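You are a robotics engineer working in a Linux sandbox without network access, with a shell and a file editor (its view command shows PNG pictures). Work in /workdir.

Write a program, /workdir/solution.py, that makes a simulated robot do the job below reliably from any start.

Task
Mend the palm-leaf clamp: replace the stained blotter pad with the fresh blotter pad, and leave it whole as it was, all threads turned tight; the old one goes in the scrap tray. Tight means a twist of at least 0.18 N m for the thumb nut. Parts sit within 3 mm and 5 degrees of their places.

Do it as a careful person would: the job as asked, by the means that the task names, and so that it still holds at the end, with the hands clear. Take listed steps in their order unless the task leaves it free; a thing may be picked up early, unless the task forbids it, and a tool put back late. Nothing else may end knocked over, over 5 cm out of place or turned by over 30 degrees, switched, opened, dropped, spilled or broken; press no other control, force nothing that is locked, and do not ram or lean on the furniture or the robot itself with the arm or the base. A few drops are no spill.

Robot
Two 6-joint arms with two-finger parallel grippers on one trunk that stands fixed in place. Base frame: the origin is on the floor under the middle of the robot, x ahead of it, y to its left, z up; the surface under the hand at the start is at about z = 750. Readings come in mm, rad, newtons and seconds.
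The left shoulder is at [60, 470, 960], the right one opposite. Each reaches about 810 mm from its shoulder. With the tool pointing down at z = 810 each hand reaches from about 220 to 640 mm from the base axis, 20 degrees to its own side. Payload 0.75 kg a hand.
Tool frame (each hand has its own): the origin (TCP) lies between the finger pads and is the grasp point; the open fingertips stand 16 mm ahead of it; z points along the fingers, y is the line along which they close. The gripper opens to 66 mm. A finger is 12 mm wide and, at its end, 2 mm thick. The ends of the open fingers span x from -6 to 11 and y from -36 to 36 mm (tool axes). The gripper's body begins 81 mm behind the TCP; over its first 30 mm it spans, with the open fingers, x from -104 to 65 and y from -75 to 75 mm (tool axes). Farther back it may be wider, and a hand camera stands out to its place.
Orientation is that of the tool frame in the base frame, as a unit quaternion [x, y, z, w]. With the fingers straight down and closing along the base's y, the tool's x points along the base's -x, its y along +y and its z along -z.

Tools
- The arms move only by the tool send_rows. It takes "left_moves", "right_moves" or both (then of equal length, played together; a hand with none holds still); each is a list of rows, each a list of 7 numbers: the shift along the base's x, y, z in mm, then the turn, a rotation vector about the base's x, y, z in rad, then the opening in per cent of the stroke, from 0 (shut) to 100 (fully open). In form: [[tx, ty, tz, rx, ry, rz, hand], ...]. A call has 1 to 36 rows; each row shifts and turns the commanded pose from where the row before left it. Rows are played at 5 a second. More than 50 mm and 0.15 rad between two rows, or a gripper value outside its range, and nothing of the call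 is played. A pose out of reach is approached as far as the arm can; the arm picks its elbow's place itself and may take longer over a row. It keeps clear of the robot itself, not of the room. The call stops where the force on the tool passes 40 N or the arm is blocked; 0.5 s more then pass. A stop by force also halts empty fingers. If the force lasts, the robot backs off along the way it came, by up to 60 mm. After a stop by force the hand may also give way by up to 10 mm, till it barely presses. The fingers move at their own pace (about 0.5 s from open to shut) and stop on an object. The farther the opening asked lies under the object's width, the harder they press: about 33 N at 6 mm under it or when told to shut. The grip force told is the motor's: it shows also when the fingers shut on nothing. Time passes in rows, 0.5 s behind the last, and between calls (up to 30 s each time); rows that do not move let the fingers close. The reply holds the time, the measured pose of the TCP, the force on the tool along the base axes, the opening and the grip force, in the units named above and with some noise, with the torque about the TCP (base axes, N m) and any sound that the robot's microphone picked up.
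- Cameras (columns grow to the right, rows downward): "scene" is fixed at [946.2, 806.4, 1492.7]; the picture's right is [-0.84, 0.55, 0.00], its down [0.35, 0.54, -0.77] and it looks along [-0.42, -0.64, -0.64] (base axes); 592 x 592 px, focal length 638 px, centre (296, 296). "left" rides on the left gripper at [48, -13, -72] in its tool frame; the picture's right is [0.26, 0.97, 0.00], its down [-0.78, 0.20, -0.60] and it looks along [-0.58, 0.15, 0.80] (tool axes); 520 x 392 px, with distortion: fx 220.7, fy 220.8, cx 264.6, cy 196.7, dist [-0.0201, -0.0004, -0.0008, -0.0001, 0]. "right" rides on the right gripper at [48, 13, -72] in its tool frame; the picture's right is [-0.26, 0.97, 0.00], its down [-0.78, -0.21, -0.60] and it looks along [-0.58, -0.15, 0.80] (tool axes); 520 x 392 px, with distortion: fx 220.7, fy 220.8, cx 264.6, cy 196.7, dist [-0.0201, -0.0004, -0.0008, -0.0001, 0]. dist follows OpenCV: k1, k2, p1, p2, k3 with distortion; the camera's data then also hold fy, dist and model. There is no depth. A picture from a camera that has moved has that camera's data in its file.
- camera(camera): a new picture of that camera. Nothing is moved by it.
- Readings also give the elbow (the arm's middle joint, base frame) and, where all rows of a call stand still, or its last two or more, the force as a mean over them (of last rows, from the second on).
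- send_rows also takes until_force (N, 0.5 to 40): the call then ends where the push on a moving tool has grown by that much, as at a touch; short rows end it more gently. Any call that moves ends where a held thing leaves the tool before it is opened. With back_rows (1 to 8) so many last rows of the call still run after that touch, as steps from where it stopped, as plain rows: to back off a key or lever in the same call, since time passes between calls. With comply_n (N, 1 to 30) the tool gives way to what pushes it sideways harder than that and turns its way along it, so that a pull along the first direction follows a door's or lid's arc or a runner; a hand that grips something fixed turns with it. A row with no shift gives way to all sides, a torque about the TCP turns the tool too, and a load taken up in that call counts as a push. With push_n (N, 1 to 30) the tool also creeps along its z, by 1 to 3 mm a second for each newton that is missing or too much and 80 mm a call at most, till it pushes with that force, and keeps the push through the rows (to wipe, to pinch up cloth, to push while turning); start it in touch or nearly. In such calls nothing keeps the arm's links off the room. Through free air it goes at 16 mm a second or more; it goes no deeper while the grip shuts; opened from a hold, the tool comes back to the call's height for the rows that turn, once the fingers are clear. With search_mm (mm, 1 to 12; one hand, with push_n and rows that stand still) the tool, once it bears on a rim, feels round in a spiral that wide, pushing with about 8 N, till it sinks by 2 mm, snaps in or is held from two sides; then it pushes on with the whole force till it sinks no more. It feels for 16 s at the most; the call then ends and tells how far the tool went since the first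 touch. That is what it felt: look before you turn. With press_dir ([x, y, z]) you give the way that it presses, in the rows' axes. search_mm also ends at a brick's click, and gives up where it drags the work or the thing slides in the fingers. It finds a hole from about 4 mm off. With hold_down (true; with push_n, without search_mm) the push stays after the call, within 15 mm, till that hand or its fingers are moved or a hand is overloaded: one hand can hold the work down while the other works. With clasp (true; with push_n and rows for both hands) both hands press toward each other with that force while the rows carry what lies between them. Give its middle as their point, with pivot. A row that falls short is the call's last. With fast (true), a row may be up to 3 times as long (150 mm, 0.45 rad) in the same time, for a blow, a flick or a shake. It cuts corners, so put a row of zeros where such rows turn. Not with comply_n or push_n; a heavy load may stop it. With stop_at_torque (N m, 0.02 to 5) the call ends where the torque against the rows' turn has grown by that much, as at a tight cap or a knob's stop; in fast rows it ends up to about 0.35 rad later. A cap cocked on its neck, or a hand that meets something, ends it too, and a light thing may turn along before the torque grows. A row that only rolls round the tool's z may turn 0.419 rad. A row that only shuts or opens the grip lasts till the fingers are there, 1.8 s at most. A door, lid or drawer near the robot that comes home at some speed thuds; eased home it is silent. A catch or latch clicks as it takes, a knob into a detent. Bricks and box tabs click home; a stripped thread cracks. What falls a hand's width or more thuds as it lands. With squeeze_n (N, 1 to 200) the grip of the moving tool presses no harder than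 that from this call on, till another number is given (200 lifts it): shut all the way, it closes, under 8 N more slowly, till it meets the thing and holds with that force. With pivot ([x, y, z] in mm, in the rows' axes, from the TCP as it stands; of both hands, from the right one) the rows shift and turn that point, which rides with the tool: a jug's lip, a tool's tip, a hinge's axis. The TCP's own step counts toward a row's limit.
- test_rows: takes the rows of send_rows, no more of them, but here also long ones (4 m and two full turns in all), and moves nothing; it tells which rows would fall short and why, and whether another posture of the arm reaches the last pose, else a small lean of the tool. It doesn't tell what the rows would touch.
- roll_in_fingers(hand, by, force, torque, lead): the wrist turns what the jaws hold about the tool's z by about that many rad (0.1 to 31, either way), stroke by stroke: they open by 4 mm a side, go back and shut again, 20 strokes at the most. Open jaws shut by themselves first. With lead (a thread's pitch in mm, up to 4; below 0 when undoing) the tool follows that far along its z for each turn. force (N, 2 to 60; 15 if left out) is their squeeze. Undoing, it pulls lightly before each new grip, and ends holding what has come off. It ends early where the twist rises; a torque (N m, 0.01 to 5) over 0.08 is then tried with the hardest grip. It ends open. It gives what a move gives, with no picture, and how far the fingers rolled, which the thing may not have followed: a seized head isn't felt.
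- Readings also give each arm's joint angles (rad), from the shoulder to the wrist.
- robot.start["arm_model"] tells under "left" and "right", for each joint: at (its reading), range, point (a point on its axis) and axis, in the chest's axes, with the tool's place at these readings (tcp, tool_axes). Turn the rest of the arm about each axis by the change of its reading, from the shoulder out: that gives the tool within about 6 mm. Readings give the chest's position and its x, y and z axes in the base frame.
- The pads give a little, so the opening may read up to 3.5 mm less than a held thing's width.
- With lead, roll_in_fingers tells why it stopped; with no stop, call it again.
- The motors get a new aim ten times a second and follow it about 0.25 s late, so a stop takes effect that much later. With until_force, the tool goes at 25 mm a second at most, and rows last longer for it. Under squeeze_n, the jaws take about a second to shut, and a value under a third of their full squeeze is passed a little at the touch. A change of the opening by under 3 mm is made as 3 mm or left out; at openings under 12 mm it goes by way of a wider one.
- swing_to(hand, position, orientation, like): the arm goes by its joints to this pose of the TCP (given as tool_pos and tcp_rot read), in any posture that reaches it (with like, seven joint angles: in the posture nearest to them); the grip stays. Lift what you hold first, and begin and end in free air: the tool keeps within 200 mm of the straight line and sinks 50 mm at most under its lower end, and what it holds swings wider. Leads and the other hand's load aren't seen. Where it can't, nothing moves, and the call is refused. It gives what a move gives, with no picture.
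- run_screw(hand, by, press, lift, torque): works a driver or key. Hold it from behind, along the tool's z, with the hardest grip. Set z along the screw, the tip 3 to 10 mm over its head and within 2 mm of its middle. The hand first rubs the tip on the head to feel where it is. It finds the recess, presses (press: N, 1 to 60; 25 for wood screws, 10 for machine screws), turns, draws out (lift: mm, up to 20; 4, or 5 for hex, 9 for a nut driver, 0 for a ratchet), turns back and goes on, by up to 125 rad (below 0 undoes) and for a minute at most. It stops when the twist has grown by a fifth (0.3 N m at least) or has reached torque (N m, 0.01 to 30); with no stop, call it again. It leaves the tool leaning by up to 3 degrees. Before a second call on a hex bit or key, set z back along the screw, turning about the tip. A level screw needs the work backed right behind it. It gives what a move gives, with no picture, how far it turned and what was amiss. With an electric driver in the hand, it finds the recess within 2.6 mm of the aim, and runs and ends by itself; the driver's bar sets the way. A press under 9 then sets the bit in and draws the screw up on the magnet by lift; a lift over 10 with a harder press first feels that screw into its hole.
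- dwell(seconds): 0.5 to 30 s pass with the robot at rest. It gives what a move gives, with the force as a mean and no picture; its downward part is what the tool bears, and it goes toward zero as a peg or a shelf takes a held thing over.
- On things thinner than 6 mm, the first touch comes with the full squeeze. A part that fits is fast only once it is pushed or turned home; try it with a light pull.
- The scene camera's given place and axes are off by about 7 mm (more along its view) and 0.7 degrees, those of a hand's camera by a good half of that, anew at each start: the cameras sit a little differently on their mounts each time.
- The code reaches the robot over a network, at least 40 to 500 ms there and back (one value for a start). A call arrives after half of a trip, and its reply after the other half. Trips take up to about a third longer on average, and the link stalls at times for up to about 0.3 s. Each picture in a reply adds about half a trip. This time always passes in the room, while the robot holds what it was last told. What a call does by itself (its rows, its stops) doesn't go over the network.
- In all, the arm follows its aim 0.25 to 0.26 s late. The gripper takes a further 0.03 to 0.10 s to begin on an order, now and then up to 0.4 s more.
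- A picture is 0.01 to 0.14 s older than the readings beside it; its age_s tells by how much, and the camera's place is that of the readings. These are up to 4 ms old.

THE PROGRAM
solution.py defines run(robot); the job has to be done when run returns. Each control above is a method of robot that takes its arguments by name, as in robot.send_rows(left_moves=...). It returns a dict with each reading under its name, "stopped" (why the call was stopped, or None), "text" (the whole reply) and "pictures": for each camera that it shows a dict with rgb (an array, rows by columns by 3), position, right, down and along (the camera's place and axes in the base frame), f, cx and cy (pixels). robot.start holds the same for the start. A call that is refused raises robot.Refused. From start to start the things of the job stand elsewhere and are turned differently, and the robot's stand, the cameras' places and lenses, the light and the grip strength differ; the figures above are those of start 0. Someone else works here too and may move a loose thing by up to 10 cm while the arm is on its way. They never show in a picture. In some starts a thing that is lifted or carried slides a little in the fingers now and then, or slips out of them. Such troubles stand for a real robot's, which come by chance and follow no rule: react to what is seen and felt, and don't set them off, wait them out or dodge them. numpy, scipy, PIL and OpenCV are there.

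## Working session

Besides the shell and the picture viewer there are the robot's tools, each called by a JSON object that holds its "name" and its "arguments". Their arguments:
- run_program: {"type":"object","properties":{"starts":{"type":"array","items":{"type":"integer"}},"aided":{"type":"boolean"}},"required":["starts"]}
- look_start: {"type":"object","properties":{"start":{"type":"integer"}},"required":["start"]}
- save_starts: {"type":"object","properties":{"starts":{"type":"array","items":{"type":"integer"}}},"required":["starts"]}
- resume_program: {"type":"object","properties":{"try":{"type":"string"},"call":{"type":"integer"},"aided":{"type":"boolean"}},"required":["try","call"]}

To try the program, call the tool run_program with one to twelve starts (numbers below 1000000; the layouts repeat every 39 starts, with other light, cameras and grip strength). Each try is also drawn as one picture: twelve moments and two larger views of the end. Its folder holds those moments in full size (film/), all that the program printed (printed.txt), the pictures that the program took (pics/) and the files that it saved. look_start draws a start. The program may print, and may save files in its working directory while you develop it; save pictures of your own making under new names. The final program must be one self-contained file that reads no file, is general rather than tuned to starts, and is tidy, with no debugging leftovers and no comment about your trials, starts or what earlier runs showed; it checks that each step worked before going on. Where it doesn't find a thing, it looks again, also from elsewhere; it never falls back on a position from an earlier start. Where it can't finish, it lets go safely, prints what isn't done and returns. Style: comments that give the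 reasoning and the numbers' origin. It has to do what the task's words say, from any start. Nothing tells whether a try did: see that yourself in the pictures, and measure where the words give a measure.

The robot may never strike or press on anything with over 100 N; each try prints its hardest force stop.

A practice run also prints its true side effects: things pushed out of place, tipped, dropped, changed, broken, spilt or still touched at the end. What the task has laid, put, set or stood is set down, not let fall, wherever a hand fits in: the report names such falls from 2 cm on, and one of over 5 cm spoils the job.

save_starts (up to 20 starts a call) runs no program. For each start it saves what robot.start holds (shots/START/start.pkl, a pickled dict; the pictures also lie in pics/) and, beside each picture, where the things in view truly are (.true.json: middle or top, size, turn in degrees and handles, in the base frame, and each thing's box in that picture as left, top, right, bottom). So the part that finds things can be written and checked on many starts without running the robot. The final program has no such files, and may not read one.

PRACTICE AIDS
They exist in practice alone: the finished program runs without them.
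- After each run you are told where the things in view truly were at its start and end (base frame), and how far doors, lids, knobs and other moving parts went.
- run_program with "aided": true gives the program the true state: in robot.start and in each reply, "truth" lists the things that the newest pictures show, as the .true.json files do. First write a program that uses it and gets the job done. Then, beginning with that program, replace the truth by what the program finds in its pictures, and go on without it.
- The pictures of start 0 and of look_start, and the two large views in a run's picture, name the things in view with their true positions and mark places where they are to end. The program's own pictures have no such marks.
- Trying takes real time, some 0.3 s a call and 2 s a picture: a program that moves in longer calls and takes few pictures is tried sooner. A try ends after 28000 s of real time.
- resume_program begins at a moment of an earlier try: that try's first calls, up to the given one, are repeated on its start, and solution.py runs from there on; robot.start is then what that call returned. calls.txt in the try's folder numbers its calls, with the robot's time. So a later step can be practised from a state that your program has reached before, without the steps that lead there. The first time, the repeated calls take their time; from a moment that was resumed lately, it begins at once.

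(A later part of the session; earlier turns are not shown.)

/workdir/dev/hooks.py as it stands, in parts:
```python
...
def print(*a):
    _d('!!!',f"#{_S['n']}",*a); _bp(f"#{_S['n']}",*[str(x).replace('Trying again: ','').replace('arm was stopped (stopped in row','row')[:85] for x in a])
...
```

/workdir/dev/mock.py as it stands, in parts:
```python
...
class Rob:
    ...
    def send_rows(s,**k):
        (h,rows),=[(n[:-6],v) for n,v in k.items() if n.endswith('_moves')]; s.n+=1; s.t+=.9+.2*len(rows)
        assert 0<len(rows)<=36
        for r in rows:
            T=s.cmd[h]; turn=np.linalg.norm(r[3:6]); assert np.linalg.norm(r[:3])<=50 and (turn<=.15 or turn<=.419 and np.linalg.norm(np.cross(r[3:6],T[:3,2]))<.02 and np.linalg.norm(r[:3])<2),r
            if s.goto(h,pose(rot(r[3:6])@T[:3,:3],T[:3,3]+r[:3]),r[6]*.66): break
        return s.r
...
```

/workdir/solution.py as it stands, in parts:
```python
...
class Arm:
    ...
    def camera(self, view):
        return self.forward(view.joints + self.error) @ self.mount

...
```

```bash
cd /workdir; grep -n "def torque" -A10 solution.py; grep -n "def release" -A22 solution.py;  grep -n "def stroke" -A25 solution.py; grep -nE "^(TIGHT|WRIST_FRICTION|SEAT_STIFFNESS|TIGHT_ENOUGH)" solution.py; sed -n 1919,1945p solution.py; for s in 7806 7813 7820 7831; do echo == $s; tail -14 runs/054_start$s/calls.txt; done
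```

```text
844:    def torque(self):
845-        return self.reply[self.name + "_moment"][2]
846-
847-    def held_pose(self):
848-        return self.tool() @ self.hold
849-
850-    def grips(self, thing):
851-        return thing.narrowest() - 4.5 < self.gap() < thing.width + 2       # the pads give up to 3.5 mm
852-
853-    # ---- motion
854-
994:    def release(self, thing):
995-        """Open only a little while the fingers are down among other things."""
996-        self.relax()
997-        self.fingers(thing.width + 22)
998-        self.held = None
999-
1000-    def withdraw(self):
1001-        self.rise(45)
1002-        if self.opening < STROKE:
1003-            self.fingers(STROKE)
1004-
1005-    # ---- sight
1006-
1007-    def unseen(self):
1008-        """The joints' errors before anything is seen: they turn the hand by degrees, but shift it by a few mm only."""
1009-        joints = self.solve(hand_pose((400, 100 * self.side, TABLE + 100), self.heading), self.zero)
1010-        shifts = self.forward(joints, True)[1][:3] / np.array([[5.0], [5.0], [2.5]])
1011-        return np.zeros(6), np.linalg.inv(np.eye(6) / 0.04 ** 2 + shifts.T @ shifts)
1012-
1013-    def view(self, picture=None):
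1014-        picture = picture or self.robot.camera(camera=self.name)["pictures"][self.name]
1015-        view = View(picture, self.read_joints(camera_pose(picture) @ inverse(self.given_mount)), self.gap())
1016-        for side in (-1, 1):
1714:    def stroke(self, arm, nut, start, end, lean):
1715-        """Turn the gripped nut from one heading to the other."""
1716-        self.turn(arm, nut.grasp(start, lean), nut.pose, end - start)
1717-        if not arm.grips(nut):
1718-            raise Mishap(f"the fingers have slid off the {nut.name}")
1719-        nut.turns += (end - start) / (2 * np.pi)
1720-        nut.rest = self.clamp.nut_height(nut)
1721-
1722-    def new_grip(self, arm, nut, start, end, lean):
1723-        """Open, turn back from the end of a stroke to its start, and grip again."""
1724-        arm.fingers(nut.width + 22)
1725-        self.turn(arm, nut.grasp(end, lean), nut.pose, start - end)
1726-        self.grip_nut(arm, nut, start, lean)
1727-
1728-    def comes_off(self, arm, limit=HELD_FAST):
1729-        """Pull ever harder, by some 3 N a step: the soft arm rises only if no thread holds the nut.
1730-        From about 13 N on, the clamp would shift on the table."""
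1731-        before, joints = arm.tool(), arm.joints()
1732-        for lead in np.arange(1.0, 18):
1733-            arm.pull(joints, lead)
1734-            if arm.miss(before)[1] > 3.5:
1735-                return True
1736-            if arm.push() < -limit:
1737-                break
1738-        arm.move(before, touch=True)
1739-        arm.relax()
1147:TIGHT = 0.25            # N m: the 0.18 asked for and twice the noise of 0.03; the fingers slip at about 0.35
1148:TIGHT_ENOUGH = 0.21     # N m, where they slip sooner
1149:SEAT_STIFFNESS = 0.28   # N m for each rad that a seated nut is turned on
1150:WRIST_FRICTION = 0.08   # N m, till it has been measured
    def finish(self):
        self.travel(self.worker, hand_pose(self.clamp.pose[:3, 3] + (-60, 30 * self.worker.side, 210), 0.0))
        self.see(self.worker, self.clamp)
        self.park(self.worker)

    # ---- mishaps

    def look_round(self, things):
        """Look for the things round where they were: from where the hand is, and then from two sides
        of the first one.  Gives those that aren't seen."""
        arm, (x, y) = self.active, things[0].pose[:2, 3]
        x = np.clip(x - 60, STAND[0] + 70, self.clamp.pose[0, 3] - 110)
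        for station in (None, (70 * arm.side, arm.heading), (0, 0.0)):
            if things and station:
                self.travel(arm, hand_pose((x, y + station[0], TABLE + 200), station[1]))
            things = [thing for thing in things if not self.look_for(arm, thing, 130, np.pi / 2 if thing.askew else 0.3)]
        return things

    def on_post(self, thing, P, within=7):
        P = inverse(self.clamp.pose) @ P
        return (isinstance(thing, Nut) and P[2, 2] > 0.97 and abs(P[2, 3] - POST_TOP + 3) < within
                and np.hypot(P[0, 3] - thing.post, P[1, 3]) < within)

    def find_again(self, thing):
        """A part that has fallen onto its posts is left there.  Elsewhere it may have pushed others about;
        one that it hides is looked for when its turn comes."""
        if isinstance(thing, (Plate, Nut)):
== 7806
859 1384.7 s send_rows
860 1386.7 s send_rows
861 1387.8 s send_rows
862 1388.8 s send_rows
863 1389.8 s send_rows
864 1390.6 s send_rows
865 1391.4 s send_rows
866 1392.3 s send_rows
867 1392.4 s camera
868 1394.0 s send_rows
869 1395.0 s send_rows
870 1399.4 s send_rows
871 1399.5 s camera
872 1404.1 s send_rows
== 7813
852 1633.8 s camera
853 1635.2 s send_rows
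854 1636.7 s send_rows
855 1637.9 s send_rows
856 1639.2 s send_rows
857 1640.4 s send_rows
858 1641.5 s send_rows
859 1642.7 s send_rows
860 1643.0 s camera
861 1645.1 s send_rows
862 1646.3 s send_rows
863 1649.4 s send_rows
864 1649.7 s camera
865 1654.5 s send_rows
== 7820
642 977.6 s send_rows
643 978.4 s send_rows
644 979.2 s send_rows
645 980.0 s send_rows
646 980.8 s send_rows
647 981.6 s send_rows
648 982.4 s send_rows
649 983.4 s send_rows
650 983.5 s camera
651 985.2 s send_rows
652 986.2 s send_rows
653 992.2 s send_rows
654 992.3 s camera
655 996.4 s send_rows
== 7831
748 1212.3 s send_rows
749 1212.4 s camera
750 1213.5 s send_rows
751 1214.8 s send_rows
752 1215.8 s send_rows
753 1216.8 s send_rows
754 1217.6 s send_rows
755 1219.4 s send_rows
756 1219.5 s camera
757 1221.2 s send_rows
758 1222.1 s send_rows
759 1224.9 s send_rows
760 1225.0 s camera
761 1229.5 s send_rows
```

```bash
cd /workdir && grep -n "def grip_nut" -A22 solution.py; grep -n "def fingers" -A14 solution.py; grep -n "squeeze_n" solution.py
cat > dev/twist_probe.py <<'P'
import numpy as np
def run(robot):
    r = robot.start
    side = 'left' if r['left_finger_gap'] < r['right_finger_gap'] else 'right'
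    gap = r[side + '_finger_gap']
    print(side, 'gap', gap, 'grip', r[side + '_grip_force'])
    def go(turn, hand):
        return robot.send_rows(**{side + '_moves': [[0, 0, 0, 0, 0, turn, hand]] + [[0, 0, 0, 0, 0, 0, hand]] * 3})
    def nuts():
        t = robot.camera(camera=side).get('truth') or []
        t = t.get('things', t) if isinstance(t, dict) else t
        items = t.items() if isinstance(t, dict) else [(x.get('name'), x) for x in t]
        return [(n, {k: v for k, v in x.items() if 'turn' in k}) for n, x in items if 'nut' in str(n)]
    wide = min(100, gap / 66 * 100)
    go(0.14, wide); go(0.14, wide)
    free = [go(-0.05, wide)[side + '_moment'][2] for _ in range(6)]
    print('free', free)
    base = np.mean(free[2:])
    go(0, 0); go(0, 0)
    print('shut', nuts())
    for i in range(12):
        q = go(-0.04, 0)
        print(i, 'twist over friction %.2f' % (q[side + '_moment'][2] - base), 'gap', q[side + '_finger_gap'], nuts())
    go(0, wide)
P
cp dev/twist_probe.py solution.py
```

```text
1691:    def grip_nut(self, arm, nut, heading, lean):
1692-        """With the open fingers beside the nut: a grip off its axis would drag the clamp about."""
1693-        for within in np.linspace(1.2, 2.0, 8):
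1694-            self.see(arm, nut)
1695-            G = nut.grasp(heading, lean)
1696-            aside, above = arm.miss(G)
1697-            if aside < within and abs(above) < 2.8:
1698-                return arm.grip(nut)
1699-            if aside > 9:
1700-                break
1701-            arm.come_down(G)
1702-        raise arm.astray(f"the fingers don't come to rest beside the {nut.name}")
1703-
1704-    def approach_nut(self, arm, nut, heading, lean):
1705-        def hover():
1706-            if nut in self.placed and not self.has_room(arm, nut.grasp(heading, lean), nut, -2):
1707-                raise Mishap(f"the {nut.name} has moved to where the hand has no room")
1708-            return raised(nut.grasp(heading, lean), 6)
1709-
1710-        self.close_in(arm, nut, hover, 1.5)
1711-        arm.come_down(hover(), 6)
1712-        self.grip_nut(arm, nut, heading, lean)
1713-
984:    def fingers(self, opening):
985-        self.opening = float(np.clip(opening, 0, STROKE))
986-        self.send([self.command])
987-
988-    def grip(self, thing):
989-        """Shut on the thing with the full force, which comes 6 mm under its width."""
990-        self.fingers(thing.narrowest() - 11)
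991-        if not self.grips(thing):
992-            raise Mishap(f"the fingers shut to {self.gap():.1f} mm instead of on the {thing.name}")
993-
994-    def release(self, thing):
995-        """Open only a little while the fingers are down among other things."""
996-        self.relax()
997-        self.fingers(thing.width + 22)
998-        self.held = None
```

{"name": "resume_program", "arguments": {"try": "054_start7849", "call": 616, "aided": true}}

```text
start 7849: the program ran to its end; ended at 1171 s after 36 calls; force stops 0; side effects: none; picture: runs/055_start7849/film.png
truly, at the start (base frame, mm): blotter pad middle [410.0, 115.0, 770.0], turned -90.0 degrees; dark leaf bundle middle [410.0, 115.0, 781.0], turned -90.0 degrees; fresh blotter pad middle [508.0, -231.0, 755.0], turned -78.0 degrees; pale leaf bundle middle [410.0, 115.0, 804.0], turned -90.0 degrees; blotter pad middle [410.0, 115.0, 816.0], turned -90.0 degrees; clamp board middle [410.0, 115.0, 829.0], turned -90.0 degrees; thumb nut middle [410.0, 180.0, 845.0], turned -90.0 degrees; thumb nut middle [410.0, 50.0, 845.0], turned -90.0 degrees; stained blotter pad middle [410.0, 115.0, 793.0], turned -90.0 degrees; scrap top [380.0, -225.0, 754.0], turned -90.0 degrees; clamp bed middle [410.0, 115.0, 797.0], turned -90.0 degrees; scrap tray middle [380.0, -225.0, 761.0], turned -90.0 degrees; fanned book middle [680.0, 38.0, 853.0], turned -71.0 degrees; leaflet middle [408.0, 508.0, 883.0], turned -99.0 degrees
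truly, at the end (base frame, mm): blotter pad middle [407.0, 118.0, 770.0], turned -90.0 degrees; dark leaf bundle middle [407.0, 118.0, 781.0], turned -90.0 degrees; fresh blotter pad middle [407.0, 118.0, 793.0], turned -90.0 degrees; pale leaf bundle middle [407.0, 119.0, 804.0], turned -90.0 degrees; blotter pad middle [407.0, 118.0, 816.0], turned -90.0 degrees; clamp board middle [407.0, 118.0, 829.0], turned -90.0 degrees; thumb nut middle [408.0, 183.0, 845.0], turned -49.0 degrees; thumb nut middle [407.0, 53.0, 845.0], turned -179.0 degrees; stained blotter pad middle [379.0, -229.0, 759.0], turned -90.0 degrees; scrap top [380.0, -225.0, 754.0], turned -90.0 degrees; clamp bed middle [408.0, 118.0, 797.0], turned -90.0 degrees; fanned book middle [680.0, 38.0, 853.0], turned -71.0 degrees; scrap tray middle [380.0, -225.0, 761.0], turned -90.0 degrees; toppled book middle [718.0, 225.0, 765.0], turned -174.0 degrees
left gap 50.1 grip 0.1
free [0.04, 0.03, 0.01, 0.04, 0.01, 0.0]
shut [('thumb nut', {}), ('thumb nut', {})]
0 twist over friction 0.30 gap 25.1 [('thumb nut', {}), ('thumb nut', {})]
1 twist over friction 0.36 gap 25.1 [('thumb nut', {}), ('thumb nut', {})]
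2 twist over friction 0.35 gap 25.2 [('thumb nut', {}), ('thumb nut', {})]
3 twist over friction 0.39 gap 25.2 [('thumb nut', {}), ('thumb nut', {})]
4 twist over friction 0.39 gap 25.2 [('thumb nut', {}), ('thumb nut', {})]
5 twist over friction 0.41 gap 25.2 [('thumb nut', {}), ('thumb nut', {})]
6 twist over friction 0.42 gap 25.2 [('thumb nut', {}), ('thumb nut', {})]
7 twist over friction 0.39 gap 25.3 [('thumb nut', {}), ('thumb nut', {})]
8 twist over friction 0.39 gap 25.3 [('thumb nut', {}), ('thumb nut', {})]
9 twist over friction 0.43 gap 25.3 [('thumb nut', {}), ('thumb nut', {})]
10 twist over friction 0.39 gap 25.3 [('thumb nut', {}), ('thumb nut', {})]
11 twist over friction 0.43 gap 25.3 [('thumb nut', {}), ('thumb nut', {})]
```

{"name": "resume_program", "arguments": {"try": "054_start7806", "call": 866}}

```text
start 7806: the program ran to its end; ended at 1425 s after 36 calls; force stops 0; side effects: none; picture: runs/056_start7806/film.png
truly, at the start (base frame, mm): blotter pad middle [410.0, 65.0, 770.0], turned -90.0 degrees; dark leaf bundle middle [410.0, 65.0, 781.0], turned -90.0 degrees; fresh blotter pad middle [533.0, -253.0, 755.0], turned 94.0 degrees; pale leaf bundle middle [410.0, 65.0, 804.0], turned -90.0 degrees; blotter pad middle [410.0, 65.0, 816.0], turned -90.0 degrees; clamp board middle [410.0, 65.0, 829.0], turned -90.0 degrees; thumb nut middle [410.0, 130.0, 845.0], turned -90.0 degrees; thumb nut middle [410.0, 0.0, 845.0], turned -90.0 degrees; stained blotter pad middle [410.0, 65.0, 793.0], turned -90.0 degrees; scrap top [380.0, -275.0, 754.0], turned -90.0 degrees; clamp bed middle [410.0, 65.0, 797.0], turned -90.0 degrees; scrap tray middle [380.0, -275.0, 761.0], turned -90.0 degrees; fanned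 book middle [680.0, -12.0, 853.0], turned -71.0 degrees; fanned book middle [710.0, -352.0, 865.0], turned -53.0 degrees; leaflet middle [437.0, 473.0, 883.0], turned -90.0 degrees
truly, at the end (base frame, mm): blotter pad middle [409.0, 66.0, 770.0], turned -90.0 degrees; dark leaf bundle middle [409.0, 66.0, 781.0], turned -90.0 degrees; fresh blotter pad middle [408.0, 66.0, 793.0], turned 90.0 degrees; pale leaf bundle middle [409.0, 67.0, 804.0], turned -90.0 degrees; blotter pad middle [408.0, 66.0, 816.0], turned -90.0 degrees; clamp board middle [408.0, 66.0, 829.0], turned -90.0 degrees; thumb nut middle [409.0, 132.0, 845.0], turned -65.0 degrees; thumb nut middle [409.0, 2.0, 845.0], turned 173.0 degrees; stained blotter pad middle [380.0, -278.0, 759.0], turned -90.0 degrees; scrap top [380.0, -275.0, 754.0], turned -90.0 degrees; clamp bed middle [409.0, 67.0, 797.0], turned -90.0 degrees; fanned book middle [680.0, -12.0, 853.0], turned -71.0 degrees; scrap tray middle [380.0, -275.0, 761.0], turned -90.0 degrees; toppled book middle [718.0, 175.0, 765.0], turned -174.0 degrees
left gap 49.1 grip 0.1
free [-0.04, 0.03, -0.01, 0.05, 0.04, 0.02]
shut []
0 twist over friction 0.29 gap 25.0 []
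1 twist over friction 0.35 gap 25.0 []
2 twist over friction 0.36 gap 25.0 []
3 twist over friction 0.30 gap 25.4 []
4 twist over friction 0.34 gap 25.4 []
5 twist over friction 0.39 gap 25.4 []
6 twist over friction 0.41 gap 25.4 []
7 twist over friction 0.39 gap 25.4 []
8 twist over friction 0.38 gap 25.4 []
9 twist over friction 0.38 gap 25.4 []
10 twist over friction 0.40 gap 25.4 []
11 twist over friction 0.44 gap 25.4 []
```

{"name": "resume_program", "arguments": {"try": "054_start7813", "call": 859}}

```text
start 7813: the program ran to its end; ended at 1687 s after 36 calls; force stops 0; side effects: none; picture: runs/057_start7813/film.png
truly, at the start (base frame, mm): blotter pad middle [410.0, 65.0, 770.0], turned -90.0 degrees; dark leaf bundle middle [410.0, 65.0, 781.0], turned -90.0 degrees; fresh blotter pad middle [486.0, -309.0, 755.0], turned 97.0 degrees; pale leaf bundle middle [410.0, 65.0, 804.0], turned -90.0 degrees; blotter pad middle [410.0, 65.0, 816.0], turned -90.0 degrees; clamp board middle [410.0, 65.0, 829.0], turned -90.0 degrees; thumb nut middle [410.0, 130.0, 845.0], turned -90.0 degrees; thumb nut middle [410.0, 0.0, 845.0], turned -90.0 degrees; stained blotter pad middle [410.0, 65.0, 793.0], turned -90.0 degrees; scrap top [380.0, -275.0, 754.0], turned -90.0 degrees; clamp bed middle [410.0, 65.0, 797.0], turned -90.0 degrees; scrap tray middle [380.0, -275.0, 761.0], turned -90.0 degrees; fanned book middle [680.0, -12.0, 853.0], turned -71.0 degrees; leaflet middle [436.0, 460.0, 883.0], turned -85.0 degrees; toppled book middle [718.0, 175.0, 765.0], turned -174.0 degrees
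truly, at the end (base frame, mm): blotter pad middle [409.0, 67.0, 770.0], turned -90.0 degrees; dark leaf bundle middle [409.0, 67.0, 781.0], turned -90.0 degrees; fresh blotter pad middle [410.0, 67.0, 793.0], turned 90.0 degrees; pale leaf bundle middle [410.0, 68.0, 804.0], turned -90.0 degrees; blotter pad middle [409.0, 68.0, 816.0], turned -90.0 degrees; clamp board middle [409.0, 68.0, 829.0], turned -90.0 degrees; thumb nut middle [410.0, 132.0, 845.0], turned -148.0 degrees; thumb nut middle [410.0, 2.0, 845.0], turned -142.0 degrees; stained blotter pad middle [378.0, -278.0, 759.0], turned -90.0 degrees; scrap top [380.0, -275.0, 754.0], turned -90.0 degrees; clamp bed middle [410.0, 67.0, 797.0], turned -90.0 degrees; fanned book middle [680.0, -12.0, 853.0], turned -71.0 degrees; scrap tray middle [380.0, -275.0, 761.0], turned -90.0 degrees; toppled book middle [718.0, 175.0, 765.0], turned -174.0 degrees
left gap 49.3 grip 0.0
free [0.0, 0.01, 0.01, 0.03, 0.0, -0.01]
shut []
0 twist over friction 0.34 gap 25.1 []
1 twist over friction 0.34 gap 25.1 []
2 twist over friction 0.39 gap 25.1 []
3 twist over friction 0.35 gap 25.1 []
4 twist over friction 0.41 gap 25.1 []
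5 twist over friction 0.38 gap 25.1 []
6 twist over friction 0.39 gap 25.1 []
7 twist over friction 0.39 gap 25.1 []
8 twist over friction 0.45 gap 25.1 []
9 twist over friction 0.36 gap 25.1 []
10 twist over friction 0.47 gap 25.1 []
11 twist over friction 0.49 gap 25.1 []
```

{"name": "resume_program", "arguments": {"try": "054_start7820", "call": 649}}

```text
start 7820: the program ran to its end; ended at 1018 s after 36 calls; force stops 0; side effects: none; picture: runs/058_start7820/film.png
truly, at the start (base frame, mm): blotter pad middle [410.0, 115.0, 770.0], turned -90.0 degrees; dark leaf bundle middle [410.0, 115.0, 781.0], turned -90.0 degrees; fresh blotter pad middle [527.0, -240.0, 755.0], turned -87.0 degrees; pale leaf bundle middle [410.0, 115.0, 804.0], turned -90.0 degrees; blotter pad middle [410.0, 115.0, 816.0], turned -90.0 degrees; clamp board middle [410.0, 115.0, 829.0], turned -90.0 degrees; thumb nut middle [410.0, 180.0, 845.0], turned -90.0 degrees; thumb nut middle [410.0, 50.0, 845.0], turned -90.0 degrees; stained blotter pad middle [410.0, 115.0, 793.0], turned -90.0 degrees; scrap top [380.0, -225.0, 754.0], turned -90.0 degrees; scrap tray middle [380.0, -225.0, 761.0], turned -90.0 degrees; clamp bed middle [410.0, 115.0, 797.0], turned -90.0 degrees; fanned book middle [710.0, -302.0, 865.0], turned -53.0 degrees; fanned book middle [680.0, 38.0, 853.0], turned -71.0 degrees
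truly, at the end (base frame, mm): blotter pad middle [410.0, 115.0, 770.0], turned -90.0 degrees; dark leaf bundle middle [410.0, 115.0, 781.0], turned -90.0 degrees; fresh blotter pad middle [410.0, 114.0, 793.0], turned -90.0 degrees; pale leaf bundle middle [410.0, 116.0, 804.0], turned -90.0 degrees; blotter pad middle [410.0, 115.0, 816.0], turned -90.0 degrees; clamp board middle [410.0, 115.0, 829.0], turned -91.0 degrees; thumb nut middle [410.0, 180.0, 845.0], turned -35.0 degrees; thumb nut middle [410.0, 50.0, 845.0], turned -91.0 degrees; stained blotter pad middle [380.0, -230.0, 759.0], turned -90.0 degrees; scrap top [380.0, -225.0, 754.0], turned -90.0 degrees; clamp bed middle [410.0, 115.0, 797.0], turned -90.0 degrees; fanned book middle [680.0, 38.0, 853.0], turned -71.0 degrees; scrap tray middle [380.0, -225.0, 761.0], turned -90.0 degrees; toppled book middle [718.0, 225.0, 765.0], turned -174.0 degrees; leaflet middle [399.0, 496.0, 883.0], turned -84.0 degrees
left gap 49.2 grip 0.0
free [0.06, 0.03, 0.01, 0.03, -0.01, -0.01]
shut []
0 twist over friction 0.34 gap 25.1 []
1 twist over friction 0.40 gap 25.1 []
2 twist over friction 0.40 gap 25.1 []
3 twist over friction 0.40 gap 25.1 []
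4 twist over friction 0.36 gap 25.2 []
5 twist over friction 0.43 gap 25.2 []
6 twist over friction 0.41 gap 25.2 []
7 twist over friction 0.45 gap 25.2 []
8 twist over friction 0.40 gap 25.2 []
9 twist over friction 0.43 gap 25.2 []
10 twist over friction 0.40 gap 25.2 []
11 twist over friction 0.46 gap 25.3 []
```

```bash
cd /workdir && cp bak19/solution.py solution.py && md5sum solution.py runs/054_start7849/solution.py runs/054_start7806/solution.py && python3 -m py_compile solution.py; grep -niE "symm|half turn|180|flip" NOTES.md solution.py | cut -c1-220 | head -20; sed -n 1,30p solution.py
```

```text
f6e4015bb4072ccc614a14e3985c981d  solution.py
f6e4015bb4072ccc614a14e3985c981d  runs/054_start7849/solution.py
f6e4015bb4072ccc614a14e3985c981d  runs/054_start7806/solution.py
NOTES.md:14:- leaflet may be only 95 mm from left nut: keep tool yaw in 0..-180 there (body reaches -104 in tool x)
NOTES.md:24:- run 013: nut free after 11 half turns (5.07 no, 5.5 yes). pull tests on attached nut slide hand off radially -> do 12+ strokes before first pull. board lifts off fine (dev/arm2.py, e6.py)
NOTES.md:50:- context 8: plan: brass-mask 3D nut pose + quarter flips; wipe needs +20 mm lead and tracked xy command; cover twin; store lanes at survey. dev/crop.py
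solution.py:792:        """The hand's heading, counted from the outward one; the wrist allows nearly a half turn either way."""
solution.py:1267:               for x in (STAND[0] + 70, STAND[0] + 180) for y in range(-300, 301, 100) if thing.askew]
solution.py:1676:        Upright it rolls by half turns.  At a far post it leans outward, which holds for a quarter turn."""
"""Mend the palm-leaf clamp: swap its stained blotter pad for the fresh one.

The two thumb nuts come off, the plates above the stained pad go onto a pile, the
stained pad goes into the scrap tray, and the clamp is built up again round the
fresh pad.  What only the other arm can reach is passed on by way of the table.

Two things make this hard.  The hand is not where the motors say, so every grip
and every fit is aimed with the hand's own camera, by fitting the known shape of
the thing to the edges in the picture.  And the joints are soft and sticky, so the
commands are led by a model of sag and friction that is learnt as the arm moves.

Lengths are in mm and angles in rad; poses are 4 x 4 matrices in the base frame.
"""
import cv2
import numpy as np
from scipy.spatial.transform import Rotation

TABLE = 750.0

# The clamp: a bed with two posts, on which plates with two holes are stacked.
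LENGTH = 250.0              # of every plate
BED = (290.0, 70.0, 15.0)
POST_AT = 65.0              # posts and holes lie this far either side of the middle
POST_TOP = 93.0             # over the table
POST_RADIUS, POST_FLAT = 3.0, 2.2     # radii of a post and of its top within the chamfer
HOLE_RADIUS = 4.2
NUT_RADIUS, NUT_HEIGHT, BORE_RADIUS = 13.8, 16.0, 2.8
COLLAR_RADIUS, COLLAR_HEIGHT = 8.7, 6.0       # the nut is a disc on a collar
PITCH = 1.0                 # of the thread
THREAD_TURNS = 5.5          # from tight to free
```

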